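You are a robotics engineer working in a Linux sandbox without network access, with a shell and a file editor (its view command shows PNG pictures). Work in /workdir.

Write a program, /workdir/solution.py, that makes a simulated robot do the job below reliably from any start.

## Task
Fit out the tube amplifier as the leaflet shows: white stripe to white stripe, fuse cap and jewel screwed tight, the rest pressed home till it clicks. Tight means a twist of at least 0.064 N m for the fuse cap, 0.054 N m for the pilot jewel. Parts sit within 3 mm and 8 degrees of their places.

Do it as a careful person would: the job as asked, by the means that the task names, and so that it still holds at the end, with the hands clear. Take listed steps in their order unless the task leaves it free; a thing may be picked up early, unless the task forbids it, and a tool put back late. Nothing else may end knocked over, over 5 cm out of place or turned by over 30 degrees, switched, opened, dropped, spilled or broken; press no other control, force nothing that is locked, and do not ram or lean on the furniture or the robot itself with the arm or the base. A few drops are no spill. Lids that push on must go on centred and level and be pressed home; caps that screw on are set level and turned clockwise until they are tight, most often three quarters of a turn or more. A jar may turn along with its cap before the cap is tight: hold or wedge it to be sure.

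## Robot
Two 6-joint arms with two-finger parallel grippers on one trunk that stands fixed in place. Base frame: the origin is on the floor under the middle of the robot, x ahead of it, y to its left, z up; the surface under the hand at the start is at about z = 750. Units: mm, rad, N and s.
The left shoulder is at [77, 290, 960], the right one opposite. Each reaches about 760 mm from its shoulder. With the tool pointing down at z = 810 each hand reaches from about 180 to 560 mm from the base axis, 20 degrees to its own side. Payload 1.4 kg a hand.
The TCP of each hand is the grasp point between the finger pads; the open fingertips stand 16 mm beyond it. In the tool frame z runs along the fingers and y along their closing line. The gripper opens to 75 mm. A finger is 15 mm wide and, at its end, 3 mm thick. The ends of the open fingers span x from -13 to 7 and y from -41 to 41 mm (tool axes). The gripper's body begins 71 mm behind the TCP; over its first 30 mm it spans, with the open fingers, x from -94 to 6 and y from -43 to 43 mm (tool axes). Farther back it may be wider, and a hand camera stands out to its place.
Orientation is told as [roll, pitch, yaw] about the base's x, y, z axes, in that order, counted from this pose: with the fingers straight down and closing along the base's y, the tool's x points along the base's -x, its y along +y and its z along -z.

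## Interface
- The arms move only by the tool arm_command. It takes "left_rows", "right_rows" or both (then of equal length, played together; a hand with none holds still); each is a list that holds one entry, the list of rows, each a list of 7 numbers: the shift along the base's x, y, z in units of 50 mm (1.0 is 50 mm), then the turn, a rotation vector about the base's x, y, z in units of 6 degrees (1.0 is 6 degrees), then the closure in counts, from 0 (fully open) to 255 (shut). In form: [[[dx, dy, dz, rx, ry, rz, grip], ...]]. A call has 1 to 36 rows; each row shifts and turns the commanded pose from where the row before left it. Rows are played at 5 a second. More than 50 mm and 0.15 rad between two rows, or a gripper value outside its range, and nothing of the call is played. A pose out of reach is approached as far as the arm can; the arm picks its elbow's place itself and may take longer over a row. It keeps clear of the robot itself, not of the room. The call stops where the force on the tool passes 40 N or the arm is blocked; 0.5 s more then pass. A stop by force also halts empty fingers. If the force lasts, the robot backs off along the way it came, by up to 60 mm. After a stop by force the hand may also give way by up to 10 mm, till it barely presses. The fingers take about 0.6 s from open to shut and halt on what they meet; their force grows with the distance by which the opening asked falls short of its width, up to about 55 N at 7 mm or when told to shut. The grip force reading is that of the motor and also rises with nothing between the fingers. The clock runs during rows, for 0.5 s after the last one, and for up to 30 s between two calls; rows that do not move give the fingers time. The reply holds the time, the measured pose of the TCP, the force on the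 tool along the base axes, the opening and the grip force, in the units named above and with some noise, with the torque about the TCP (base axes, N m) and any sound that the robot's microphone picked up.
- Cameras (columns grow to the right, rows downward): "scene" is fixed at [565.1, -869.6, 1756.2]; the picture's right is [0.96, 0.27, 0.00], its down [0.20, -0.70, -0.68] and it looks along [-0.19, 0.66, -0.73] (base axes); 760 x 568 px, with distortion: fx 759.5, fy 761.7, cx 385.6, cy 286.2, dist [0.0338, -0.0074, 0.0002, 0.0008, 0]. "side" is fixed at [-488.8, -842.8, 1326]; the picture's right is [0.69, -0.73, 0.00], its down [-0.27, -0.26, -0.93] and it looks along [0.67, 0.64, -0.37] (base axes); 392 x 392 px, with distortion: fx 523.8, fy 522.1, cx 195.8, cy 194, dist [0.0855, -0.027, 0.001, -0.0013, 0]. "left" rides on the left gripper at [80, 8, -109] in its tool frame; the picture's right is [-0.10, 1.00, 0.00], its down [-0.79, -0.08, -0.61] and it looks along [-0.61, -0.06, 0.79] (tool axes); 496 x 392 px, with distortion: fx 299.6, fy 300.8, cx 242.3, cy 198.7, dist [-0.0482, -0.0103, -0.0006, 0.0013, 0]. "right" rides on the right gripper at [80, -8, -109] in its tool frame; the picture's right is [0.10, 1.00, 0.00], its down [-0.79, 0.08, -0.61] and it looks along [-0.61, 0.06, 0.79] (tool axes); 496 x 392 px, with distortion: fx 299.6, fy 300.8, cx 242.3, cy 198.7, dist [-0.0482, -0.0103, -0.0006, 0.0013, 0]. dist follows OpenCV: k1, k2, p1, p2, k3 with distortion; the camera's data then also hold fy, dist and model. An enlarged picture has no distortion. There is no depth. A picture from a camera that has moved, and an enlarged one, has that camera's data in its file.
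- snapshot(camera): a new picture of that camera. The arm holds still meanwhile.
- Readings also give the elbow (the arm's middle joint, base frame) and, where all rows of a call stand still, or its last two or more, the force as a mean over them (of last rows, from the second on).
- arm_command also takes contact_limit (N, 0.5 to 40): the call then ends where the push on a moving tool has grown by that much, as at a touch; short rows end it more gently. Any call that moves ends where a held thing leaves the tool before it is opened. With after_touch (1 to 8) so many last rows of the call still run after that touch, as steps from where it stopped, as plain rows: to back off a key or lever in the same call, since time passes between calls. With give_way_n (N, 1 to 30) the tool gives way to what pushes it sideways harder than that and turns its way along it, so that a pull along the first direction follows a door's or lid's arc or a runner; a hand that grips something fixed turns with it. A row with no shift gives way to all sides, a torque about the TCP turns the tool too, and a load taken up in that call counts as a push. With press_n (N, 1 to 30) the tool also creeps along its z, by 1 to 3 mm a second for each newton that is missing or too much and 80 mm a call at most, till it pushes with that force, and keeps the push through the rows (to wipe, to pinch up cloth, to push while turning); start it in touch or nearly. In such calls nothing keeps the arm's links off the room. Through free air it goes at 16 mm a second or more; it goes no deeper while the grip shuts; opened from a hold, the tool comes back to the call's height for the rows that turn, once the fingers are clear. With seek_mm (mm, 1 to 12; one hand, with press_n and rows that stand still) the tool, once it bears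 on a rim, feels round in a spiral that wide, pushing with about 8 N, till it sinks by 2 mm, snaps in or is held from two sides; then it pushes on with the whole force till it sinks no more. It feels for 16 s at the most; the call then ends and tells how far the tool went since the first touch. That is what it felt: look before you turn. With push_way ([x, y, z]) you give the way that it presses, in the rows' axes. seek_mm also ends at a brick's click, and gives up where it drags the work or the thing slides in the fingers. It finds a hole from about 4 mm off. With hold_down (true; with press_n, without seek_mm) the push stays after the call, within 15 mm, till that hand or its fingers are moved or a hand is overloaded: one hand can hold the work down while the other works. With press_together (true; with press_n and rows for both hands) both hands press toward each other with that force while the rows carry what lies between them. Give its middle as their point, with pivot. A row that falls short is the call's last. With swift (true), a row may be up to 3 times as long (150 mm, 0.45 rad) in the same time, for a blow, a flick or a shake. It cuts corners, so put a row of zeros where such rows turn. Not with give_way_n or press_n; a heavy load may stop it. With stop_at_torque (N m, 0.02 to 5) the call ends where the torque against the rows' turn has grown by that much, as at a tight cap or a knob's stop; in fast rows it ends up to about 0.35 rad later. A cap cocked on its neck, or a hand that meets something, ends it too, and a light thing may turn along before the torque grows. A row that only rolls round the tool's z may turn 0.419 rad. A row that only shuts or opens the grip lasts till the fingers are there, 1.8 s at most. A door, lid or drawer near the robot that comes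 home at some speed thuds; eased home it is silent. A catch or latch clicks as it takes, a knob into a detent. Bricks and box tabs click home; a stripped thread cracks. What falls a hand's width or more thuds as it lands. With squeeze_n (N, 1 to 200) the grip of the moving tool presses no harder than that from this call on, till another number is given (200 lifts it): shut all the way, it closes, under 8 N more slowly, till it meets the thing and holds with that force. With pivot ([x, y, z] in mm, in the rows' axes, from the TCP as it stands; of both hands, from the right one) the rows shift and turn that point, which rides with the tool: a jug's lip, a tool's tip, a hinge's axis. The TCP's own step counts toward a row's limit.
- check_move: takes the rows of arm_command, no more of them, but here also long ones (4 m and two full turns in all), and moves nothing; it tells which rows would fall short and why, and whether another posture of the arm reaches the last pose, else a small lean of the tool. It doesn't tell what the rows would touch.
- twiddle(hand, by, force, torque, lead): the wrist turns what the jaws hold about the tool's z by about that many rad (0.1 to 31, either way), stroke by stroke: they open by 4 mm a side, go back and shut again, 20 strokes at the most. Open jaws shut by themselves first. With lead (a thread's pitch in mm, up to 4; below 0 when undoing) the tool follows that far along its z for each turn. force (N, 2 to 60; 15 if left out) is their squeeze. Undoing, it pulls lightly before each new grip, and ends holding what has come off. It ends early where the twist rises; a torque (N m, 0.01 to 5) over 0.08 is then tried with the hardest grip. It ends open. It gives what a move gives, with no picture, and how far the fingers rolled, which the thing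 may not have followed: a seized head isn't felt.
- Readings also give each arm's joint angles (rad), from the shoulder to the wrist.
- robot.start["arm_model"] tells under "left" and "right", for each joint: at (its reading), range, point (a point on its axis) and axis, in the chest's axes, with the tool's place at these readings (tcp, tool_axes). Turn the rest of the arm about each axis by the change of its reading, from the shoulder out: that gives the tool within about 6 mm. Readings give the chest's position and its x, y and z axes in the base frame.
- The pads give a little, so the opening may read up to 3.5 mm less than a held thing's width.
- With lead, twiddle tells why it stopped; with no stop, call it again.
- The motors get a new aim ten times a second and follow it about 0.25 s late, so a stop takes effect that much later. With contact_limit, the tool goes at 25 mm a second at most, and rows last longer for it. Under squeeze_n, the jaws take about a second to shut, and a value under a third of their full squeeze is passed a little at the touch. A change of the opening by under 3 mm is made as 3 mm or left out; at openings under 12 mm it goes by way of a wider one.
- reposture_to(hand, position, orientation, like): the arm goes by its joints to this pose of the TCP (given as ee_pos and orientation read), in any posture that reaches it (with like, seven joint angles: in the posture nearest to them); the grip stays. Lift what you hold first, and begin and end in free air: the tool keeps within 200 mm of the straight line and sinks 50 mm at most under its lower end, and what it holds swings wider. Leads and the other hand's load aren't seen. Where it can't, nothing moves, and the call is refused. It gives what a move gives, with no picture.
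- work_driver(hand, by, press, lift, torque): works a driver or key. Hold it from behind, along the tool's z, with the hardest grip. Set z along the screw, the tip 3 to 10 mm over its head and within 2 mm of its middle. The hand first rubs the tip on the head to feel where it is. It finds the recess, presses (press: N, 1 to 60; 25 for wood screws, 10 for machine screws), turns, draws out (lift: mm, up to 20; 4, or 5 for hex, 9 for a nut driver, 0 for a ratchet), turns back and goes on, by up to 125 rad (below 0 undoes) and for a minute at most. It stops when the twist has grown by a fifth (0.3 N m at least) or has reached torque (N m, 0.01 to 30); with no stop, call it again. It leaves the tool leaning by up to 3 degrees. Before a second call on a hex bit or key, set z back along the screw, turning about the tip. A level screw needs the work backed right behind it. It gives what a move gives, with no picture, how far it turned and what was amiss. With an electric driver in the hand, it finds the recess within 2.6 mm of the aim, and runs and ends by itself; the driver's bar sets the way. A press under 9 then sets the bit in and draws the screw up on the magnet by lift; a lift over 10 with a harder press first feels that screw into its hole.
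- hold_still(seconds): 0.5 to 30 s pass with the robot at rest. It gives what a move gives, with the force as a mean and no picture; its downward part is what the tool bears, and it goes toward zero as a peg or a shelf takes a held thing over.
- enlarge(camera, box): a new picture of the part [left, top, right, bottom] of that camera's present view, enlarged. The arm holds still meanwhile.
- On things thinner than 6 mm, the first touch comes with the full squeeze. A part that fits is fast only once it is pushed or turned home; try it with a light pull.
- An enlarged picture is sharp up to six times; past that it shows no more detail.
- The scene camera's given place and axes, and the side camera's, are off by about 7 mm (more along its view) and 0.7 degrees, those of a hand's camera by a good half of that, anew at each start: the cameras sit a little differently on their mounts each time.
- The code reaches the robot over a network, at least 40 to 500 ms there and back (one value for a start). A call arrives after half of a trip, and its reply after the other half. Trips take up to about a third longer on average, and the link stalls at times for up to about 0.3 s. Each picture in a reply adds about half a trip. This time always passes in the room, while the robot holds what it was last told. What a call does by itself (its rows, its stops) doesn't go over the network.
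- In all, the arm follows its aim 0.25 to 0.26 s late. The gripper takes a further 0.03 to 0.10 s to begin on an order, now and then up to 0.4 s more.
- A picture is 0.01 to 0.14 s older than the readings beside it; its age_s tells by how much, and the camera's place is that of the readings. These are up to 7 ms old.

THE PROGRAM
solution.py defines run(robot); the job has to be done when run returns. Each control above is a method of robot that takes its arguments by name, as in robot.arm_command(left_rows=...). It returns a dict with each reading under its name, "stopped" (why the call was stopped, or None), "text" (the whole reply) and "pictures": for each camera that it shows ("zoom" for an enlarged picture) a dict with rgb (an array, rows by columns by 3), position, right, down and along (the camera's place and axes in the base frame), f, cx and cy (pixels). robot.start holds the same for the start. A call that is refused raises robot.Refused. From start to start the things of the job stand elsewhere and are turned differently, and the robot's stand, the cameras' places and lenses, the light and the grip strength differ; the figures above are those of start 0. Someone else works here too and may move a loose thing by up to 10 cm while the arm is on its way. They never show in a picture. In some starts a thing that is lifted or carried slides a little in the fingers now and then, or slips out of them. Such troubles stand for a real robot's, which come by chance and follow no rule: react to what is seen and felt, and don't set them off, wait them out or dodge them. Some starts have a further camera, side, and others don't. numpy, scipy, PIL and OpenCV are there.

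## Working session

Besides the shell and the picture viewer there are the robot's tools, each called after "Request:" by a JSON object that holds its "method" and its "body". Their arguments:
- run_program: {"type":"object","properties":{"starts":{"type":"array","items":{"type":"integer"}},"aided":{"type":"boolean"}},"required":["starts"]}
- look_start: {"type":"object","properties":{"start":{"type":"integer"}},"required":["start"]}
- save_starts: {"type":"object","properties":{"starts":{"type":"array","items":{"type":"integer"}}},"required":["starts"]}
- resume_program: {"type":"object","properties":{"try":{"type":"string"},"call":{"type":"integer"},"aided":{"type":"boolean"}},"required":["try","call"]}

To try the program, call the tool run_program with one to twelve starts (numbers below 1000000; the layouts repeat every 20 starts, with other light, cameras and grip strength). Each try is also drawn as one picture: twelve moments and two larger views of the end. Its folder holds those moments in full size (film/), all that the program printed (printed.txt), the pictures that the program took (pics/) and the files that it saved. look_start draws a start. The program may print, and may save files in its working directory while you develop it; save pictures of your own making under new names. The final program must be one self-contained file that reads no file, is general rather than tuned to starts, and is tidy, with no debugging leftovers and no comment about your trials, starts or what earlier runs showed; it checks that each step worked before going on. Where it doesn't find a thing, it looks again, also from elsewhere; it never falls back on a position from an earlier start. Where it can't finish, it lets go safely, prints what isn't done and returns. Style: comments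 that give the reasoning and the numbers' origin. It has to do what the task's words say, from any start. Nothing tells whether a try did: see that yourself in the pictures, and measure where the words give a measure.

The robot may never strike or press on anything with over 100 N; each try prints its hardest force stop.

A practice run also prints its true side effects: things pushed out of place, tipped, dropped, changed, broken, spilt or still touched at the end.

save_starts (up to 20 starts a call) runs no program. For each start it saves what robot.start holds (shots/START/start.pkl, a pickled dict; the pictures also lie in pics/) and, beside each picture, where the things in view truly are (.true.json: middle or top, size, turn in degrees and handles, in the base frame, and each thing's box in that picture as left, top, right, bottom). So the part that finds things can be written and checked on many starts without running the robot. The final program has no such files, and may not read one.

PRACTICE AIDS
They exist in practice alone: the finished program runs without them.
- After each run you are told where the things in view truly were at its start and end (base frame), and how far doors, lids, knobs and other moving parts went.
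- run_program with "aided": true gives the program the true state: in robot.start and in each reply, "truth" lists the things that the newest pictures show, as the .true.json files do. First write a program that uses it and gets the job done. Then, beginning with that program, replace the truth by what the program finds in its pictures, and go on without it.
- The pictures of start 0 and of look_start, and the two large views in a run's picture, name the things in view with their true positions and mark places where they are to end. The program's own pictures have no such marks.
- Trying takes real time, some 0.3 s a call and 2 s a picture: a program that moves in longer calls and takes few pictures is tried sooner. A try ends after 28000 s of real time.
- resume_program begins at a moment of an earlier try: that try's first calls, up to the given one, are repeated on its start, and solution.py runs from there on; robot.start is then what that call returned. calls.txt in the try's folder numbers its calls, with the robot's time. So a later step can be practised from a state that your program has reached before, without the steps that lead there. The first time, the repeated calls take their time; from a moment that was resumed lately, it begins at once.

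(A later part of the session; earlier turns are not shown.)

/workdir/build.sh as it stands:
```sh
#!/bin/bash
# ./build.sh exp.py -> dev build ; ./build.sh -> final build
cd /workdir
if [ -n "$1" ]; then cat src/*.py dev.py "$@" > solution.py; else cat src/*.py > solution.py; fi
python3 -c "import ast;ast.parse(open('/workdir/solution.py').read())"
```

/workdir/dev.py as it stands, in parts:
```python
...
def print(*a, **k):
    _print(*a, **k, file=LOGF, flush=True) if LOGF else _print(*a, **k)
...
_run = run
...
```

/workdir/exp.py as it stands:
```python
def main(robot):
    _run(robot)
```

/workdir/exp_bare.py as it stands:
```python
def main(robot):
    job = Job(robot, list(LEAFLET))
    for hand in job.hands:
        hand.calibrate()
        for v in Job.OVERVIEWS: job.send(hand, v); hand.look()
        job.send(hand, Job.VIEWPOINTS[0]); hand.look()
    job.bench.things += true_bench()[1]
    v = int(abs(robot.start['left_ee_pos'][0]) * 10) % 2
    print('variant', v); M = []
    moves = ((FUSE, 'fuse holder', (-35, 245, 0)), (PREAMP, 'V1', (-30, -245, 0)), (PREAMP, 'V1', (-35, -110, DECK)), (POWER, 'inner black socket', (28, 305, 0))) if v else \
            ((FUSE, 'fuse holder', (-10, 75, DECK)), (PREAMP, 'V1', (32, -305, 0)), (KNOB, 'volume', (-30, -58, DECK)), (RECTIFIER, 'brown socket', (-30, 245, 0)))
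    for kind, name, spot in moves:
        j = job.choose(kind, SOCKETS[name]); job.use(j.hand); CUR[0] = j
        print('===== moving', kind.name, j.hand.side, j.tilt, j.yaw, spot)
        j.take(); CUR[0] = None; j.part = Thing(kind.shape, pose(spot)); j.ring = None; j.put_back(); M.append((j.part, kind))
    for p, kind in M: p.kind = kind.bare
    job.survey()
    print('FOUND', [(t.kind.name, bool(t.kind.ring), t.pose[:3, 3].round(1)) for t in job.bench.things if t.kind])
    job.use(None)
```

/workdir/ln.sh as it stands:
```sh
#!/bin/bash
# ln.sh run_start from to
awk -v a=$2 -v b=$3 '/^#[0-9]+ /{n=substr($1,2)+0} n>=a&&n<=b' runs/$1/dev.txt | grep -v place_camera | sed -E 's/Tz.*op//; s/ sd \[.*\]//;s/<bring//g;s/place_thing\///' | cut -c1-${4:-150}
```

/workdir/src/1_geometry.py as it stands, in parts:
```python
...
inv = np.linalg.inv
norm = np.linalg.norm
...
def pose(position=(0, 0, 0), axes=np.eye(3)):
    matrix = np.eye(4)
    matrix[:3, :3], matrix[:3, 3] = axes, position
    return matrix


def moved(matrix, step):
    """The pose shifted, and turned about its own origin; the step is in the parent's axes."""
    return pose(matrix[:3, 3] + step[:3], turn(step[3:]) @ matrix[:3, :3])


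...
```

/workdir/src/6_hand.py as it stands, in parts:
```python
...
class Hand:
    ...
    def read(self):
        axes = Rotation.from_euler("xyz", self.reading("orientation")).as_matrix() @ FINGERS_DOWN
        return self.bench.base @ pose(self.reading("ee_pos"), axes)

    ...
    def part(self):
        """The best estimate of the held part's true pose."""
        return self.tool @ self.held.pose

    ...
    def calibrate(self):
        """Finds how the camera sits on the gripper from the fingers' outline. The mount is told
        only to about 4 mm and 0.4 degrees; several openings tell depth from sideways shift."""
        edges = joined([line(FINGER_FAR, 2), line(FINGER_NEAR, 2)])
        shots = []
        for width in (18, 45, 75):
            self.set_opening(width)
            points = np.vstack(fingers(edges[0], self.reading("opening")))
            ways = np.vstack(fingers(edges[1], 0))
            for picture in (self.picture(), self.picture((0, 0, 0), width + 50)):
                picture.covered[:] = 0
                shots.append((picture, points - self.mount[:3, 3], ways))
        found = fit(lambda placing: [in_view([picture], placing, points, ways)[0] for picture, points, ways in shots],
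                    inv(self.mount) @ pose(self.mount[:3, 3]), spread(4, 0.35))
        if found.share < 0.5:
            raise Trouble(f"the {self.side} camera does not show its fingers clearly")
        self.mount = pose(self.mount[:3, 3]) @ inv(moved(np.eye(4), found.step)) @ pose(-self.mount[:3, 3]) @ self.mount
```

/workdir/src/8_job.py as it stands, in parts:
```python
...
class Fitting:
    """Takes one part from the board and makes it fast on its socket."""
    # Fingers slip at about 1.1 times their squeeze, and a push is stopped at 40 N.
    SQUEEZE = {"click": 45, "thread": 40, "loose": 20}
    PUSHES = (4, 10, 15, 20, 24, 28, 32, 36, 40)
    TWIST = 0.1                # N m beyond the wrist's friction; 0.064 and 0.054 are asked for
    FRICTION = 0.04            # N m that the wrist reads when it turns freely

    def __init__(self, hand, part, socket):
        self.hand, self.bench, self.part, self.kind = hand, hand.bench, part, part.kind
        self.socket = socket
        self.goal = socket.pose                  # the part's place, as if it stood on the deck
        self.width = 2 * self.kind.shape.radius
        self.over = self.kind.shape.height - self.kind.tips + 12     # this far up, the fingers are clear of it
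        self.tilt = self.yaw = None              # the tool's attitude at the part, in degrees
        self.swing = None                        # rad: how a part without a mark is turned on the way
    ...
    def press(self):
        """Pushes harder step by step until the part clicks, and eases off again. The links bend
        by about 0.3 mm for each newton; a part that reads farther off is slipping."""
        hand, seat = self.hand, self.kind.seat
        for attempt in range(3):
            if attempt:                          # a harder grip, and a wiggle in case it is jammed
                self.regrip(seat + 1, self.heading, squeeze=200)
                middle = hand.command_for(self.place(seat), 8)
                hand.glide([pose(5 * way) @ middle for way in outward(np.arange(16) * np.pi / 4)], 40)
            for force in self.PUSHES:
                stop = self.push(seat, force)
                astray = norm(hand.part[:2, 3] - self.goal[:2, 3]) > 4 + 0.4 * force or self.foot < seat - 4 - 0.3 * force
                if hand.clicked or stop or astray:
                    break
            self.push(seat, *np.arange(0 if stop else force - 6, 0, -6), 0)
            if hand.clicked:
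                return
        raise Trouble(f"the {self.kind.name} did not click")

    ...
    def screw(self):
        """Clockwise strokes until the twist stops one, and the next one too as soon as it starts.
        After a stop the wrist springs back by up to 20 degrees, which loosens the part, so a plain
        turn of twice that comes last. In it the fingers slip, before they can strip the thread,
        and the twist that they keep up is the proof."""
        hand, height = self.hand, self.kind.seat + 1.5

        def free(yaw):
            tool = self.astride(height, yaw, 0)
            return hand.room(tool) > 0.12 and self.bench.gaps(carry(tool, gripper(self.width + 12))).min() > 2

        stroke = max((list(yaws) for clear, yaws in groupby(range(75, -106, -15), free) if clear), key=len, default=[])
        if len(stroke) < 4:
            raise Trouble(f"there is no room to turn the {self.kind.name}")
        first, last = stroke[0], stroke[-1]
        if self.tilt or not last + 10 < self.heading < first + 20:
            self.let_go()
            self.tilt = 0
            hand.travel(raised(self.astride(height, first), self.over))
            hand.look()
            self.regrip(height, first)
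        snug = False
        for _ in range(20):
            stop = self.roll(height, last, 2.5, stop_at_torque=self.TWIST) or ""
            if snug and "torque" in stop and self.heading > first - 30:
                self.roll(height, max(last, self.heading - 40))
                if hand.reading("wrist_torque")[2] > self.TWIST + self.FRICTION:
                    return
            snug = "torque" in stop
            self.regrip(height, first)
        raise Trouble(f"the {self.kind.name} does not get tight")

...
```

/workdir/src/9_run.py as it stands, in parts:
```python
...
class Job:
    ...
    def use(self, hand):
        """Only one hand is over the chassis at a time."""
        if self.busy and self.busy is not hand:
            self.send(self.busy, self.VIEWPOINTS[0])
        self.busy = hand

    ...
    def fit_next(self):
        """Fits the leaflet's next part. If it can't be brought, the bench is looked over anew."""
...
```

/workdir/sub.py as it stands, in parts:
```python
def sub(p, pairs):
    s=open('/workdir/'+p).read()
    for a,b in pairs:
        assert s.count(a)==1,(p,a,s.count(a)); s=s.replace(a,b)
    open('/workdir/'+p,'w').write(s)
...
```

```bash
cd /workdir && python3 - <<'EOF'
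s=open('exp_bare.py').read()
s=s.replace("def main(robot):\n","def main(robot):\n    if [round(float(x), 1) for x in robot.start['left_ee_pos']] not in ([308.8, 126.6, 1002.8], [302.9, 140.5, 1002.4]): return _run(robot)\n")
s=s.replace("print('===== moving'","print('----- moving'")
s=s.replace("    job.use(None)\n","    try:\n        while job.todo: job.fit_next()\n    finally: job.use(None)\n")
open('exp_bare.py','w').write(s)
EOF
./build.sh exp_bare.py
```

```text
(no output)
```

Request:
{"method": "run_program", "body": {"starts": [0,3,57,61,63,64]}}

```text
start 0: the program ran to its end; ended at 1605 s after 1180 calls; force stops 0; side effects: none; picture: runs/021_start0/film.png
truly, at the start (base frame, mm): mains fuse middle [388.0, 195.0, 776.0], turned -90.0 degrees; fuse cap middle [328.0, 195.0, 770.0], turned -90.0 degrees; pilot jewel middle [328.0, 257.0, 770.0], turned -90.0 degrees; amplifier knob middle [328.0, -235.0, 768.0], turned -90.0 degrees; amplifier knob middle [328.0, -297.0, 768.0], turned -90.0 degrees; amplifier knob middle [328.0, -359.0, 768.0], turned -90.0 degrees; preamp tube middle [392.0, -235.0, 788.0], turned -90.0 degrees; preamp tube middle [392.0, -297.0, 788.0], turned -90.0 degrees; preamp tube middle [392.0, -359.0, 788.0], turned -90.0 degrees; tube shield middle [456.0, -235.0, 791.0], turned -90.0 degrees; tube shield middle [456.0, -297.0, 791.0], turned -90.0 degrees; tube shield middle [456.0, -359.0, 791.0], turned -90.0 degrees; rectifier tube middle [454.0, 195.0, 810.0], turned -90.0 degrees; power tube middle [454.0, 257.0, 806.0], turned -90.0 degrees; power tube middle [454.0, 319.0, 806.0], turned -90.0 degrees; filter can middle [388.0, 319.0, 800.0], turned -90.0 degrees
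truly, at the end (base frame, mm): fuse cap middle [344.0, 60.0, 831.0], turned -90.0 degrees; pilot jewel middle [336.0, 6.0, 815.0], turned -164.0 degrees; amplifier knob middle [338.0, -102.0, 816.0], turned -90.0 degrees; amplifier knob middle [338.0, -50.0, 816.0], turned -90.0 degrees; amplifier knob middle [338.0, -154.0, 816.0], turned -90.0 degrees; preamp tube middle [384.0, -110.0, 836.0], turned -90.0 degrees; preamp tube middle [384.0, -50.0, 836.0], turned -90.0 degrees; preamp tube middle [384.0, 10.0, 836.0], turned -90.0 degrees; tube shield middle [384.0, 10.0, 837.0], turned -90.0 degrees; tube shield middle [384.0, -50.0, 837.0], turned -91.0 degrees; tube shield middle [384.0, -110.0, 837.0], turned -90.0 degrees; rectifier tube middle [436.0, 42.0, 855.0], turned -92.0 degrees; power tube middle [436.0, -20.0, 851.0], turned -90.0 degrees; power tube middle [436.0, -82.0, 851.0], turned -90.0 degrees; filter can middle [366.0, 110.0, 845.0], turned -90.0 degrees; paper roll middle [575.0, 155.0, 778.0], turned 180.0 degrees

start 3: the program ran to its end; ended at 1407 s after 1254 calls; force stops 0; side effects: none; picture: runs/021_start3/film.png
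truly, at the start (base frame, mm): mains fuse middle [388.0, 195.0, 776.0], turned -90.0 degrees; fuse cap middle [328.0, 195.0, 770.0], turned -90.0 degrees; pilot jewel middle [328.0, 257.0, 770.0], turned -90.0 degrees; amplifier knob middle [328.0, -235.0, 768.0], turned -90.0 degrees; amplifier knob middle [328.0, -297.0, 768.0], turned -90.0 degrees; amplifier knob middle [328.0, -359.0, 768.0], turned -90.0 degrees; preamp tube middle [392.0, -235.0, 788.0], turned -90.0 degrees; preamp tube middle [392.0, -297.0, 788.0], turned -90.0 degrees; preamp tube middle [392.0, -359.0, 788.0], turned -90.0 degrees; tube shield middle [456.0, -235.0, 791.0], turned -90.0 degrees; tube shield middle [456.0, -297.0, 791.0], turned -90.0 degrees; tube shield middle [456.0, -359.0, 791.0], turned -90.0 degrees; rectifier tube middle [454.0, 195.0, 810.0], turned -90.0 degrees; power tube middle [454.0, 257.0, 806.0], turned -90.0 degrees; power tube middle [454.0, 319.0, 806.0], turned -90.0 degrees; filter can middle [388.0, 319.0, 800.0], turned -90.0 degrees
truly, at the end (base frame, mm): fuse cap middle [344.0, 60.0, 831.0], turned -90.0 degrees; pilot jewel middle [336.0, 6.0, 815.0], turned -90.0 degrees; amplifier knob middle [338.0, -154.0, 816.0], turned -89.0 degrees; amplifier knob middle [338.0, -102.0, 816.0], turned -89.0 degrees; amplifier knob middle [338.0, -50.0, 816.0], turned -91.0 degrees; preamp tube middle [384.0, -50.0, 836.0], turned -90.0 degrees; preamp tube middle [384.0, 10.0, 836.0], turned -91.0 degrees; preamp tube middle [384.0, -110.0, 836.0], turned -90.0 degrees; tube shield middle [384.0, 10.0, 837.0], turned -90.0 degrees; tube shield middle [384.0, -50.0, 837.0], turned -91.0 degrees; tube shield middle [384.0, -110.0, 837.0], turned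 -90.0 degrees; rectifier tube middle [436.0, 42.0, 855.0], turned -92.0 degrees; power tube middle [436.0, -82.0, 851.0], turned -90.0 degrees; power tube middle [436.0, -20.0, 851.0], turned -91.0 degrees; filter can middle [366.0, 110.0, 845.0], turned -90.0 degrees; paper roll middle [575.0, 155.0, 778.0], turned 180.0 degrees

start 57: the program ran to its end; ended at 1349 s after 1014 calls; force stops 0; side effects: none; picture: runs/021_start57/film.png
truly, at the start (base frame, mm): mains fuse middle [388.0, 195.0, 776.0], turned -90.0 degrees; fuse cap middle [328.0, 195.0, 770.0], turned -90.0 degrees; pilot jewel middle [328.0, 257.0, 770.0], turned -90.0 degrees; amplifier knob middle [328.0, -235.0, 768.0], turned -90.0 degrees; amplifier knob middle [328.0, -297.0, 768.0], turned -90.0 degrees; amplifier knob middle [328.0, -359.0, 768.0], turned -90.0 degrees; preamp tube middle [392.0, -235.0, 788.0], turned -90.0 degrees; preamp tube middle [392.0, -297.0, 788.0], turned -90.0 degrees; preamp tube middle [392.0, -359.0, 788.0], turned -90.0 degrees; tube shield middle [456.0, -235.0, 791.0], turned -90.0 degrees; tube shield middle [456.0, -297.0, 791.0], turned -90.0 degrees; tube shield middle [456.0, -359.0, 791.0], turned -90.0 degrees; rectifier tube middle [454.0, 195.0, 810.0], turned -90.0 degrees; power tube middle [454.0, 257.0, 806.0], turned -90.0 degrees; power tube middle [454.0, 319.0, 806.0], turned -90.0 degrees; filter can middle [388.0, 319.0, 800.0], turned -90.0 degrees
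truly, at the end (base frame, mm): fuse cap middle [344.0, 60.0, 831.0], turned -90.0 degrees; pilot jewel middle [336.0, 6.0, 815.0], turned -90.0 degrees; amplifier knob middle [338.0, -154.0, 816.0], turned -90.0 degrees; amplifier knob middle [338.0, -102.0, 816.0], turned -90.0 degrees; amplifier knob middle [338.0, -50.0, 816.0], turned -90.0 degrees; preamp tube middle [384.0, 10.0, 836.0], turned -91.0 degrees; preamp tube middle [384.0, -50.0, 836.0], turned -90.0 degrees; preamp tube middle [384.0, -110.0, 836.0], turned -90.0 degrees; tube shield middle [384.0, 10.0, 837.0], turned -90.0 degrees; tube shield middle [384.0, -50.0, 837.0], turned -91.0 degrees; tube shield middle [384.0, -110.0, 837.0], turned -90.0 degrees; rectifier tube middle [436.0, 42.0, 855.0], turned -91.0 degrees; power tube middle [436.0, -82.0, 851.0], turned -90.0 degrees; power tube middle [436.0, -20.0, 851.0], turned -91.0 degrees; filter can middle [366.0, 110.0, 845.0], turned -90.0 degrees; paper roll middle [575.0, 155.0, 778.0], turned 180.0 degrees

start 61: the program ran to its end; ended at 551 s after 346 calls; force stops 0; side effects: none; picture: runs/021_start61/film.png
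truly, at the start (base frame, mm): mains fuse middle [388.0, 195.0, 776.0], turned -90.0 degrees; fuse cap middle [328.0, 195.0, 770.0], turned -90.0 degrees; pilot jewel middle [328.0, 257.0, 770.0], turned -90.0 degrees; amplifier knob middle [328.0, -235.0, 768.0], turned -90.0 degrees; amplifier knob middle [328.0, -297.0, 768.0], turned -90.0 degrees; amplifier knob middle [328.0, -359.0, 768.0], turned -90.0 degrees; preamp tube middle [392.0, -235.0, 788.0], turned -90.0 degrees; preamp tube middle [392.0, -297.0, 788.0], turned -90.0 degrees; preamp tube middle [392.0, -359.0, 788.0], turned -90.0 degrees; tube shield middle [456.0, -235.0, 791.0], turned -90.0 degrees; tube shield middle [456.0, -297.0, 791.0], turned -90.0 degrees; tube shield middle [456.0, -359.0, 791.0], turned -90.0 degrees; rectifier tube middle [454.0, 195.0, 810.0], turned -90.0 degrees; power tube middle [454.0, 257.0, 806.0], turned -90.0 degrees; power tube middle [454.0, 319.0, 806.0], turned -90.0 degrees; filter can middle [388.0, 319.0, 800.0], turned -90.0 degrees
truly, at the end (base frame, mm): fuse cap middle [344.0, 60.0, 831.0], turned -91.0 degrees; pilot jewel middle [336.0, 6.0, 815.0], turned -90.0 degrees; amplifier knob middle [328.0, -235.0, 768.0], turned -90.0 degrees; amplifier knob middle [328.0, -297.0, 768.0], turned -90.0 degrees; amplifier knob middle [328.0, -359.0, 768.0], turned -90.0 degrees; preamp tube middle [392.0, -235.0, 788.0], turned -90.0 degrees; preamp tube middle [392.0, -297.0, 788.0], turned -90.0 degrees; preamp tube middle [392.0, -359.0, 788.0], turned -90.0 degrees; tube shield middle [456.0, -235.0, 791.0], turned -90.0 degrees; tube shield middle [456.0, -297.0, 791.0], turned -90.0 degrees; tube shield middle [456.0, -359.0, 791.0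], turned -90.0 degrees; rectifier tube middle [454.0, 195.0, 810.0], turned -90.0 degrees; power tube middle [454.0, 257.0, 806.0], turned -90.0 degrees; power tube middle [454.0, 319.0, 806.0], turned -90.0 degrees; filter can middle [388.0, 319.0, 800.0], turned -90.0 degrees; paper roll middle [575.0, 155.0, 778.0], turned 180.0 degrees
TROUBLE the jewel does not get tight 343

start 63: the program ran to its end; ended at 662 s after 409 calls; force stops 0; side effects: none; picture: runs/021_start63/film.png
truly, at the start (base frame, mm): mains fuse middle [388.0, 195.0, 776.0], turned -90.0 degrees; fuse cap middle [328.0, 195.0, 770.0], turned -90.0 degrees; pilot jewel middle [328.0, 257.0, 770.0], turned -90.0 degrees; amplifier knob middle [328.0, -235.0, 768.0], turned -90.0 degrees; amplifier knob middle [328.0, -297.0, 768.0], turned -90.0 degrees; amplifier knob middle [328.0, -359.0, 768.0], turned -90.0 degrees; preamp tube middle [392.0, -235.0, 788.0], turned -90.0 degrees; preamp tube middle [392.0, -297.0, 788.0], turned -90.0 degrees; preamp tube middle [392.0, -359.0, 788.0], turned -90.0 degrees; tube shield middle [456.0, -235.0, 791.0], turned -90.0 degrees; tube shield middle [456.0, -297.0, 791.0], turned -90.0 degrees; tube shield middle [456.0, -359.0, 791.0], turned -90.0 degrees; rectifier tube middle [454.0, 195.0, 810.0], turned -90.0 degrees; power tube middle [454.0, 257.0, 806.0], turned -90.0 degrees; power tube middle [454.0, 319.0, 806.0], turned -90.0 degrees; filter can middle [388.0, 319.0, 800.0], turned -90.0 degrees
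truly, at the end (base frame, mm): fuse cap middle [344.0, 60.0, 831.0], turned -92.0 degrees; pilot jewel middle [336.0, 6.0, 815.0], turned -90.0 degrees; amplifier knob middle [328.0, -235.0, 768.0], turned -90.0 degrees; amplifier knob middle [328.0, -297.0, 768.0], turned -90.0 degrees; amplifier knob middle [328.0, -359.0, 768.0], turned -90.0 degrees; preamp tube middle [392.0, -235.0, 788.0], turned -90.0 degrees; preamp tube middle [392.0, -297.0, 788.0], turned -90.0 degrees; preamp tube middle [392.0, -359.0, 788.0], turned -90.0 degrees; tube shield middle [456.0, -235.0, 791.0], turned -90.0 degrees; tube shield middle [456.0, -297.0, 791.0], turned -90.0 degrees; tube shield middle [456.0, -359.0, 791.0], turned -90.0 degrees; rectifier tube middle [454.0, 195.0, 810.0], turned -90.0 degrees; power tube middle [454.0, 257.0, 806.0], turned -90.0 degrees; power tube middle [454.0, 319.0, 806.0], turned -90.0 degrees; filter can middle [388.0, 319.0, 800.0], turned -90.0 degrees; paper roll middle [575.0, 155.0, 778.0], turned 180.0 degrees
TROUBLE the fuse cap is not where it stood 107
TROUBLE the jewel does not get tight 406

start 64: the program ran to its end; ended at 1435 s after 1007 calls; force stops 0; side effects: none; picture: runs/021_start64/film.png
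truly, at the start (base frame, mm): mains fuse middle [388.0, 195.0, 776.0], turned -90.0 degrees; fuse cap middle [328.0, 195.0, 770.0], turned -90.0 degrees; pilot jewel middle [328.0, 257.0, 770.0], turned -90.0 degrees; amplifier knob middle [328.0, -235.0, 768.0], turned -90.0 degrees; amplifier knob middle [328.0, -297.0, 768.0], turned -90.0 degrees; amplifier knob middle [328.0, -359.0, 768.0], turned -90.0 degrees; preamp tube middle [392.0, -235.0, 788.0], turned -90.0 degrees; preamp tube middle [392.0, -297.0, 788.0], turned -90.0 degrees; preamp tube middle [392.0, -359.0, 788.0], turned -90.0 degrees; tube shield middle [456.0, -235.0, 791.0], turned -90.0 degrees; tube shield middle [456.0, -297.0, 791.0], turned -90.0 degrees; tube shield middle [456.0, -359.0, 791.0], turned -90.0 degrees; rectifier tube middle [454.0, 195.0, 810.0], turned -90.0 degrees; power tube middle [454.0, 257.0, 806.0], turned -90.0 degrees; power tube middle [454.0, 319.0, 806.0], turned -90.0 degrees; filter can middle [388.0, 319.0, 800.0], turned -90.0 degrees
truly, at the end (base frame, mm): fuse cap middle [344.0, 60.0, 831.0], turned -90.0 degrees; pilot jewel middle [336.0, 6.0, 815.0], turned -90.0 degrees; amplifier knob middle [338.0, -154.0, 816.0], turned -90.0 degrees; amplifier knob middle [338.0, -102.0, 816.0], turned -90.0 degrees; amplifier knob middle [338.0, -50.0, 816.0], turned -90.0 degrees; preamp tube middle [384.0, 10.0, 836.0], turned -90.0 degrees; preamp tube middle [384.0, -50.0, 836.0], turned -90.0 degrees; preamp tube middle [384.0, -110.0, 836.0], turned -90.0 degrees; tube shield middle [384.0, 10.0, 837.0], turned -91.0 degrees; tube shield middle [384.0, -50.0, 837.0], turned -90.0 degrees; tube shield middle [384.0, -110.0, 837.0], turned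 -90.0 degrees; rectifier tube middle [436.0, 42.0, 855.0], turned -91.0 degrees; power tube middle [436.0, -82.0, 851.0], turned -90.0 degrees; power tube middle [436.0, -20.0, 851.0], turned -90.0 degrees; filter can middle [366.0, 110.0, 845.0], turned -90.0 degrees; paper roll middle [575.0, 155.0, 778.0], turned 180.0 degrees
```

```bash
cd /workdir; python3 summ.py 21; for s in 0 3 57 61 63 64; do echo == $s; awk '/^=====/{p=($2=="jewel")} p&&/roll<screw/' runs/021_start$s/dev.txt | sed -E 's/roll<screw<fasten //; s/lag \[[^]]*\]//' | cut -c1-140 | head -14; done
```

```text
021_start0 ['13', '3']  Fu:1/0 | Cap:1/0 ......TT. | Jw:1/1 ....TT. | K:1/4 26N | K:1/0 23N | K:1/1 19N | V:1/0 23N | V:1/1 14N | V:1/0 16N | S:1/0 23N | S:1/1 20N | S:1/0 26N | P:1/0 21N | P:1/1 16N | Can:1/0 26N | R:1/1 8N ['2364'] 
021_start3 ['13', '3']  Fu:1/1 | Cap:1/2 ......TT. | Jw:1/1 .....TT.T.T. | K:1/3 18N | K:1/1 21N | K:1/4 14N | V:1/1 13N chk1(0.65 z-1.2) | V:1/1 15N | V:1/1 23N | S:1/0 25N | S:1/8 26N | S:1/0 19N | P:1/0 18N | P:1/1 17N | Can:1/0 20N | R:1/1 8N ['2103'] 
021_start57 ['16']  Fu:1/2 | Cap:1/5 ......TT. | Jw:1/0 .....TT. | K:1/7 26N | K:1/0 24N | K:1/3 26N | V:1/1 14N | V:1/0 19N | V:1/0 19N | S:1/8 19N | S:1/0 25N | S:1/4 20N | P:1/1 13N | P:1/1 19N | Can:1/0 18N | R:1/1 13N ['2032'] 
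021_start61 ['16']  Fu:1/2 | Cap:1/6 ......TT. | Jw:1/0 .....TT.T.T.T.T.T.T.T.T.T.T.T.T.T. !!the jewel does not get tight NOTDONE ['938'] 
021_start63 ['16']  Fu:1/0 | Cap:0/0  !!the fuse cap is not where it stood NOTDONE | Cap:1/1 ......TT. | Jw:1/0 .....TT.T.T.T.T.T.T.T.T.T.T.T.T.T. !!the jewel does not get tight NOTDONE ['1050'] 
021_start64 ['16']  Fu:1/0 | Cap:1/0 ......TT. | Jw:1/0 .....TT. | K:1/7 18N | K:1/7 19N | K:1/1 18N | V:1/1 14N | V:1/0 10N | V:1/1 15N | S:1/1 20N | S:1/0 22N | S:1/7 25N | P:1/1 14N | P:1/0 18N | Can:1/0 24N | R:1/1 24N ['2154'] 
== 0
#442 t650 part [-0.4 -1.4 2.3] [0.2 0.1 -134.2]  F [2 -2 0] Tz 0.05 op 17.7  
#450 t670 part [0.1 -0.2 2.2] [-0.4 -0.2 -164.2]  F [1 -2 -1] Tz 0.04 op 18.0  
#454 t687 part [0.4 -0.1 2.5] [-0.1 -0.4 -164.1]  F [4 -6 -0] Tz 0.07 op 17.7  
#458 t703 part [-0.5 -1.3 2.3] [-0.4 -0.0 -163.9]  F [1 -2 1] Tz 0.01 op 18.0  
#462 t718 part [-0.9 -0.8 3.4] [-0.3 -0.1 -95.8]  F [1 -0 2] Tz -0.06 op 18.0  stopped in row 14 (left hand): the torque grew by the amount 
#467 t727 part [0.3 0.0 1.5] [0.3 -0.2 -5.3]  F [3 -1 2] Tz -0.13 op 18.0  stopped in row 3 (left hand): the torque grew by the amount asked
#468 t729 part [3.0 0.8 2.9] [-0.4 -0.6 -43.0]  F [2 -1 -2] Tz 0.25 op 18.0  
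== 3
#458 t540 part [-0.0 -1.3 2.5] [0.3 0.7 -58.9]  F [1 -2 -0] Tz 0.07 op 17.8  
#465 t555 part [0.3 -0.4 2.1] [-0.3 -0.4 -163.9]  F [1 -2 2] Tz -0.01 op 18.1  
#469 t572 part [0.3 -1.1 2.4] [-0.4 -0.4 -164.3]  F [1 -2 0] Tz 0.02 op 17.8  
#475 t589 part [0.1 0.0 2.4] [-0.7 -1.2 -164.4]  F [-1 3 0] Tz 0.02 op 18.1  
#480 t607 part [-0.2 -1.1 2.4] [-1.2 -1.3 -163.9]  F [1 -2 0] Tz 0.13 op 17.8  
#485 t618 part [0.0 -0.5 1.5] [0.2 0.0 -7.2]  F [2 -1 1] Tz -0.08 op 17.9  stopped in row 3 (left hand): the torque grew by the amount asked
#490 t624 part [0.8 0.3 1.8] [0.2 -0.1 -7.6]  F [2 -1 2] Tz -0.08 op 17.9  stopped in row 3 (left hand): the torque grew by the amount asked
#491 t626 part [2.9 0.5 2.1] [0.0 -0.4 -45.7]  F [-1 0 -0] Tz 0.11 op 17.8  
#496 t632 part [-0.5 -0.5 1.6] [0.0 0.1 -2.8]  F [-1 1 0] Tz -0.16 op 17.9  stopped in row 2 (left hand): the torque grew by the amount aske
#497 t634 part [3.5 1.1 1.8] [-0.2 -0.5 -40.9]  F [-2 1 0] Tz 0.14 op 17.9  
#502 t642 part [1.0 1.1 1.6] [0.0 -0.1 -2.6]  F [2 -2 1] Tz -0.08 op 17.9  stopped in row 2 (left hand): the torque grew by the amount asked
#503 t643 part [2.5 0.6 1.9] [0.1 -0.3 -41.5]  F [-3 1 0] Tz 0.15 op 17.9  
== 57
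#242 t375 part [-0.4 -0.5 1.7] [-0.6 0.3 -59.3]  F [-1 2 0] Tz 0.07 op 17.8  
#252 t395 part [0.2 1.0 1.4] [-1.3 -0.1 -164.5]  F [-4 3 1] Tz 0.04 op 17.8  
#256 t410 part [-0.4 -0.3 1.7] [-1.5 -0.4 -164.3]  F [1 -2 1] Tz 0.04 op 17.8  
#260 t428 part [-0.7 -0.2 1.2] [-1.5 -0.1 -164.1]  F [0 -1 1] Tz -0.01 op 17.8  
#265 t447 part [-1.0 0.2 1.3] [-1.5 0.4 -164.1]  F [1 0 -0] Tz 0.09 op 17.8  
#269 t456 part [-0.0 -0.5 1.6] [0.2 0.0 -5.6]  F [2 -1 2] Tz -0.05 op 17.8  stopped in row 3 (left hand): the torque grew by the amount aske
#274 t463 part [1.0 0.6 1.5] [-0.1 -0.1 -6.2]  F [3 -2 1] Tz -0.12 op 17.8  stopped in row 3 (left hand): the torque grew by the amount aske
#275 t465 part [1.5 -0.2 1.9] [-0.2 -0.3 -44.8]  F [-1 1 -1] Tz 0.16 op 17.8  
== 61
#240 t343 part [-0.8 -1.9 2.2] [-0.3 0.5 -59.3]  F [-1 0 2] Tz 0.02 op 17.8  
#248 t363 part [-0.1 -0.5 2.2] [-0.2 -0.5 -164.7]  F [1 -2 1] Tz 0.01 op 18.1  
#252 t379 part [-0.1 -1.2 2.0] [-0.4 -0.3 -164.3]  F [2 -3 1] Tz 0.04 op 17.8  
#256 t396 part [-0.2 -0.9 2.1] [-0.0 -0.0 -164.0]  F [1 -2 1] Tz 0.05 op 18.1  
#261 t415 part [-0.0 -0.9 1.8] [-0.1 -0.9 -163.8]  F [2 -3 1] Tz 0.12 op 17.8  
#265 t424 part [-0.2 -0.2 1.5] [0.1 -0.4 -7.3]  F [2 -2 1] Tz -0.14 op 17.8  stopped in row 3 (left hand): the torque grew by the amount ask
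#272 t432 part [0.3 0.0 1.7] [0.1 -0.3 -8.5]  F [3 -3 1] Tz -0.20 op 17.8  stopped in row 3 (left hand): the torque grew by the amount asked
#273 t434 part [2.4 0.6 1.4] [0.1 -0.6 -46.0]  F [-2 1 -0] Tz 0.14 op 17.8  
#277 t440 part [0.5 0.6 1.6] [0.2 -0.2 -2.6]  F [1 -2 2] Tz -0.11 op 17.8  stopped in row 2 (left hand): the torque grew by the amount asked
#278 t442 part [2.6 1.5 1.7] [0.2 -0.3 -40.4]  F [-2 1 0] Tz 0.11 op 17.8  
#283 t450 part [0.6 1.1 1.6] [0.2 -0.0 -2.7]  F [3 -3 1] Tz -0.11 op 17.8  stopped in row 2 (left hand): the torque grew by the amount asked
#284 t452 part [3.3 0.9 1.3] [0.1 -0.6 -40.7]  F [-2 2 0] Tz 0.10 op 17.8  
#288 t457 part [0.5 0.3 1.5] [0.0 -0.1 -2.7]  F [2 -0 1] Tz -0.05 op 17.8  stopped in row 2 (left hand): the torque grew by the amount asked
#289 t459 part [2.0 0.4 1.7] [0.2 -0.6 -40.9]  F [-2 2 1] Tz 0.12 op 17.8  
== 63
#288 t433 part [-0.0 -0.7 2.7] [-0.9 -0.1 -59.0]  F [-0 -2 2] Tz 0.04 op 18.0  
#298 t454 part [-0.7 -1.6 1.7] [-0.6 -1.2 -164.7]  F [0 -2 0] Tz 0.03 op 18.0  
#302 t470 part [-0.1 -0.8 1.9] [-1.1 -0.6 -164.1]  F [1 -2 -0] Tz 0.05 op 17.6  
#307 t487 part [-0.6 -1.0 1.7] [-0.6 -1.1 -164.4]  F [2 -2 1] Tz 0.03 op 18.0  
#312 t505 part [-0.8 -1.4 1.9] [-0.6 -1.8 -164.0]  F [2 -2 0] Tz 0.13 op 17.6  
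#317 t516 part [0.1 -0.3 1.7] [0.1 -0.3 -5.9]  F [1 -2 1] Tz -0.12 op 17.6  stopped in row 3 (left hand): the torque grew by the amount aske
#322 t522 part [0.4 -0.2 1.5] [0.2 -0.1 -7.1]  F [1 -2 1] Tz -0.08 op 17.6  stopped in row 3 (left hand): the torque grew by the amount aske
#323 t524 part [1.0 -0.5 1.9] [0.0 -0.6 -45.5]  F [-2 2 -0] Tz 0.12 op 17.6  
#327 t530 part [0.5 -0.3 1.7] [-0.0 -0.0 -2.6]  F [2 -1 2] Tz -0.14 op 18.0  stopped in row 2 (left hand): the torque grew by the amount ask
#328 t532 part [4.0 0.2 1.9] [-0.0 -0.6 -41.2]  F [2 -2 -0] Tz 0.07 op 18.0  
#332 t539 part [-0.5 -0.7 1.6] [0.2 0.0 -2.3]  F [2 -1 1] Tz -0.12 op 18.0  stopped in row 2 (left hand): the torque grew by the amount aske
#333 t541 part [2.2 0.7 1.3] [-0.1 -0.7 -40.9]  F [-5 5 -0] Tz 0.11 op 18.0  
#341 t552 part [-0.1 -0.1 1.8] [0.1 0.2 -2.5]  F [2 -2 2] Tz -0.10 op 18.0  stopped in row 2 (left hand): the torque grew by the amount aske
#342 t554 part [2.7 0.6 1.4] [-0.4 -0.7 -40.9]  F [3 -1 1] Tz 0.08 op 18.0  
== 64
#232 t388 part [-0.2 -1.5 2.0] [-0.0 0.1 -59.1]  F [2 -3 2] Tz 0.05 op 17.8  
#242 t409 part [-0.4 -1.5 2.0] [-0.7 -0.6 -164.5]  F [3 -5 2] Tz 0.07 op 18.2  
#247 t426 part [-1.3 -1.0 1.8] [-1.1 0.1 -164.8]  F [-2 4 1] Tz 0.01 op 17.8  
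#253 t443 part [-0.2 -0.6 1.9] [-0.9 -0.8 -164.2]  F [1 -2 -0] Tz 0.04 op 18.2  
#257 t460 part [-0.8 -1.0 2.1] [-1.0 -0.7 -164.0]  F [2 -2 0] Tz 0.12 op 17.8  
#262 t471 part [1.1 0.5 1.6] [-0.1 -0.3 -6.8]  F [2 -2 1] Tz -0.15 op 17.8  stopped in row 3 (left hand): the torque grew by the amount aske
#269 t481 part [0.5 0.0 1.5] [0.3 -0.2 -8.3]  F [2 -1 1] Tz -0.14 op 17.8  stopped in row 3 (left hand): the torque grew by the amount asked
#270 t483 part [0.8 -1.0 1.7] [0.1 -0.3 -47.0]  F [-2 0 0] Tz 0.18 op 17.8  
```

```bash
cd /workdir && python3 - <<'EOF'
from sub import *
import inspect; print(inspect.signature(sub))
EOF
for s in 0 3 57 61 63 64; do echo -n "$s cap: "; awk '/^=====/{p=($3=="cap")} p&&/roll<screw/' runs/021_start$s/dev.txt | sed -E 's/.*Tz (\S+) .*/\1/' | tr '\n' ' '; echo; done; for s in 61 63; do awk '/^=====/{p=($2=="jewel")} p&&/roll<screw/' runs/021_start$s/dev.txt | grep -v stopped | sed -E 's/.*Tz (\S+) .*/\1/' | tr '\n' ' '; echo; done; cat sub.py
```

```text
(p, pairs)
0 cap: 0.09 -0.01 0.08 0.06 0.06 0.05 -0.04 -0.04 0.30 
3 cap: 0.03 0.05 0.05 0.03 0.05 0.04 -0.15 -0.18 0.34 
57 cap: -0.01 0.03 -0.01 0.01 0.06 0.07 -0.04 -0.10 0.30 
61 cap: 0.06 0.04 0.03 0.03 -0.01 0.04 -0.09 -0.15 0.24 
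63 cap: 0.03 0.05 0.04 0.03 0.05 0.13 -0.15 -0.14 0.30 
64 cap: 0.05 0.01 0.11 0.01 0.06 0.06 -0.06 -0.14 0.40 
0.02 0.01 0.04 0.05 0.12 0.14 0.11 0.10 0.12 0.12 0.10 0.07 0.07 0.10 0.08 0.11 0.10 0.13 0.13 
0.04 0.03 0.05 0.03 0.13 0.12 0.07 0.11 0.08 0.08 0.09 0.11 0.12 0.11 0.11 0.08 0.14 0.13 0.14 
def sub(p, pairs):
    s=open('/workdir/'+p).read()
    for a,b in pairs:
        assert s.count(a)==1,(p,a,s.count(a)); s=s.replace(a,b)
    open('/workdir/'+p,'w').write(s)
def between(p, a, b, new):
    s=open('/workdir/'+p).read(); assert s.count(a)==1,(p,a,s.count(a)); i=s.index(a); j=s.index(b,i+1) if b else len(s)
    open('/workdir/'+p,'w').write(s[:i]+new+s[j:])
```

```bash
cd /workdir && ./ln.sh 021_start61 274 278 | cut -c1-150; sed -n '274,279p' runs/021_start61/calls.txt | cut -c1-200; cat > solution.py <<'EOF'
import numpy as np
def run(robot):
    for t in (0.12, 0.16, 0.2, 0.25, 0.3, 0.35):
        r = robot.arm_command(left_rows=[[[0, 0, 0, 0, 0, -1.3, 255]] * 4], stop_at_torque=t)
        print(t, r['stopped'], r['left_orientation'], r['left_wrist_torque'], r['left_opening'], r['left_gripper_force'], r.get('heard'))
EOF
```

```text
#274 set_opening<regrip<screw t436 tool [-53.8 27.4 66.8] [-0.3 -0.4 13.2] lag [-1 -3 3] F [-2 2 -1]  30.7  
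#275 roll<regrip<screw t438 tool [-55.3 25.5 66.7] [0.1 0.0 60.0] lag [1 -1 3] F [4 -3 -1]  30.7  
#276 set_opening<shut<regrip t439 tool [-55.9 25.9 66.7] [0.0 0.1 60.4] lag [1 -2 3] F [1 -1 -1]  18.1  
#277 roll<screw<fasten t440 part [0.5 0.6 1.6] [0.2 -0.2 -2.6] lag [0 0 0] F [1 -2 2] ped in row 2 (left hand): the torque grew by the amount asked; t
#278 roll<screw<fasten t442 part [2.6 1.5 1.7] [0.2 -0.3 -40.4] lag [-1 -3 3] F [-2 1 0]  17.8  
274 435.5 s arm_command
275 437.9 s arm_command
276 439.3 s arm_command
277 440.4 s arm_command
278 442.4 s arm_command
279 443.6 s arm_command
```

Request:
{"method": "resume_program", "body": {"try": "021_start61", "call": 276}}

```text
start 61: the program ran to its end; ended at 449 s after 6 calls; force stops 0; side effects: none; picture: runs/022_start61/film.png
truly, at the start (base frame, mm): mains fuse middle [388.0, 195.0, 776.0], turned -90.0 degrees; fuse cap middle [328.0, 195.0, 770.0], turned -90.0 degrees; pilot jewel middle [328.0, 257.0, 770.0], turned -90.0 degrees; amplifier knob middle [328.0, -235.0, 768.0], turned -90.0 degrees; amplifier knob middle [328.0, -297.0, 768.0], turned -90.0 degrees; amplifier knob middle [328.0, -359.0, 768.0], turned -90.0 degrees; preamp tube middle [392.0, -235.0, 788.0], turned -90.0 degrees; preamp tube middle [392.0, -297.0, 788.0], turned -90.0 degrees; preamp tube middle [392.0, -359.0, 788.0], turned -90.0 degrees; tube shield middle [456.0, -235.0, 791.0], turned -90.0 degrees; tube shield middle [456.0, -297.0, 791.0], turned -90.0 degrees; tube shield middle [456.0, -359.0, 791.0], turned -90.0 degrees; rectifier tube middle [454.0, 195.0, 810.0], turned -90.0 degrees; power tube middle [454.0, 257.0, 806.0], turned -90.0 degrees; power tube middle [454.0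, 319.0, 806.0], turned -90.0 degrees; filter can middle [388.0, 319.0, 800.0], turned -90.0 degrees
truly, at the end (base frame, mm): mains fuse middle [345.0, 60.0, 821.0], turned -92.0 degrees; fuse cap middle [344.0, 60.0, 831.0], turned -91.0 degrees; pilot jewel middle [336.0, 6.0, 815.0], turned -89.0 degrees; amplifier knob middle [328.0, -235.0, 768.0], turned -90.0 degrees; amplifier knob middle [328.0, -297.0, 768.0], turned -90.0 degrees; amplifier knob middle [328.0, -359.0, 768.0], turned -90.0 degrees; preamp tube middle [392.0, -235.0, 788.0], turned -90.0 degrees; preamp tube middle [392.0, -297.0, 788.0], turned -90.0 degrees; preamp tube middle [392.0, -359.0, 788.0], turned -90.0 degrees; tube shield middle [456.0, -235.0, 791.0], turned -90.0 degrees; tube shield middle [456.0, -297.0, 791.0], turned -90.0 degrees; tube shield middle [456.0, -359.0, 791.0], turned -90.0 degrees; rectifier tube middle [454.0, 195.0, 810.0], turned -90.0 degrees; power tube middle [454.0, 257.0, 806.0], turned -90.0 degrees; power tube middle [454.0, 319.0, 806.0], turned -90.0 degrees; filter can middle [388.0, 319.0, 800.0], turned -90.0 degrees
0.12 stopped in row 3 (left hand): the torque grew by the amount asked; the commanded pose is now the measured one [-0.012, 0.028, 1.051] [0.09, -0.1, -0.13] 17.8 33.5 None
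0.16 stopped in row 3 (left hand): the torque grew by the amount asked; the commanded pose is now the measured one [-0.008, 0.024, 0.846] [-0.2, -0.09, -0.14] 17.8 33.6 None
0.2 stopped in row 3 (left hand): the torque grew by the amount asked; the commanded pose is now the measured one [-0.01, 0.025, 0.684] [-0.3, -0.12, -0.11] 18.1 34.9 None
0.25 None [-0.015, 0.021, 0.194] [0.0, -0.01, 0.22] 17.8 33.0 None
0.3 stopped in row 4 (left hand): the held thing left the tool; the commanded pose is now the measured one [-0.028, -0.035, -0.382] [-0.03, -0.02, 0.0] 0.0 46.0 None
0.35 None [-0.024, -0.028, -0.92] [0.0, -0.08, 0.05] 0.0 46.3 None
```

```bash
cd /workdir && python3 - <<'EOF'
from sub import *
sub('src/8_job.py', [
("""    TWIST = 0.1                # N m beyond the wrist's friction; 0.064 and 0.054 are asked for
    FRICTION = 0.04            # N m that the wrist reads when it turns freely
""", """    TWIST = 0.1                # N m beyond the wrist's friction; 0.064 and 0.054 are asked for
    TWIST_AT_REST = 0.07       # the pads creep, so a twist fades once the wrist stands still
"""),
("""        turn of twice that comes last. In it the fingers slip, before they can strip the thread,
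        and the twist that they keep up is the proof.\"\"\"""",
"""        turn of twice that comes last. In it the fingers slip, at 0.2 to 0.4 N m and so before
        they can strip the thread. The twist that is left then shows that the part held.\"\"\""""),
("self.TWIST + self.FRICTION", "self.TWIST_AT_REST"),
])
EOF
for f in src/*.py; do python3 - "$f" <<'EOF'
import sys
p=sys.argv[1]; s=open(p).read().strip('\n')+'\n'
if not p.startswith('src/1'): s='\n\n'+s
open(p,'w').write(s)
EOF
done
./build.sh; awk 'length>118{print FILENAME": "FNR": "length}' src/*.py; python3 -m pyflakes solution.py; python3 -m pycodestyle --max-line-length=120 solution.py | head; wc solution.py
```

```text
src/6_hand.py: 193: 120
src/8_job.py: 267: 122
src/8_job.py: 306: 119
 1510  9495 77932 solution.py
python3.13: No module named pyflakes
python3.13: No module named pycodestyle
```

```bash
cd /workdir && python3 - <<'EOF'
from sub import *
sub('src/6_hand.py', [
("""        self.mount = pose(self.mount[:3, 3]) @ inv(moved(np.eye(4), found.step)) @ pose(-self.mount[:3, 3]) @ self.mount
""", """        lens = pose(self.mount[:3, 3])
        self.mount = lens @ inv(moved(np.eye(4), found.step)) @ inv(lens) @ self.mount
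""")])
sub('src/8_job.py', [
("""                astray = norm(hand.part[:2, 3] - self.goal[:2, 3]) > 4 + 0.4 * force or self.foot < seat - 4 - 0.3 * force
                if hand.clicked or stop or astray:
""", """                aside = norm(hand.part[:2, 3] - self.goal[:2, 3])
                if hand.clicked or stop or aside > 4 + 0.4 * force or self.foot < seat - 4 - 0.3 * force:
"""),
("""        stroke = max((list(yaws) for clear, yaws in groupby(range(75, -106, -15), free) if clear), key=len, default=[])
""", """        stretches = [list(yaws) for clear, yaws in groupby(range(75, -106, -15), free) if clear]
        stroke = max(stretches, key=len, default=[])
""")])
EOF
./build.sh; python3 - <<'EOF'
import ast,collections,re
s=open('/workdir/solution.py').read(); t=ast.parse(s)
names=collections.Counter(re.findall(r'[A-Za-z_]\w*', s))
print([n for n,c in names.items() if c==1 and any((isinstance(x,(ast.FunctionDef,ast.ClassDef)) and x.name==n) or (isinstance(x,ast.Name) and x.id==n and isinstance(x.ctx,ast.Store)) or (isinstance(x,ast.Attribute) and x.attr==n and isinstance(x.ctx,ast.Store)) or (isinstance(x,ast.alias) and x.name==n) or (isinstance(x,ast.arg) and x.arg==n) for x in ast.walk(t))])
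EOF
rm -rf tmp/src_022; cp -r src tmp/src_022; ./build.sh exp.py
```

```text
['numpy', '__add__']
```

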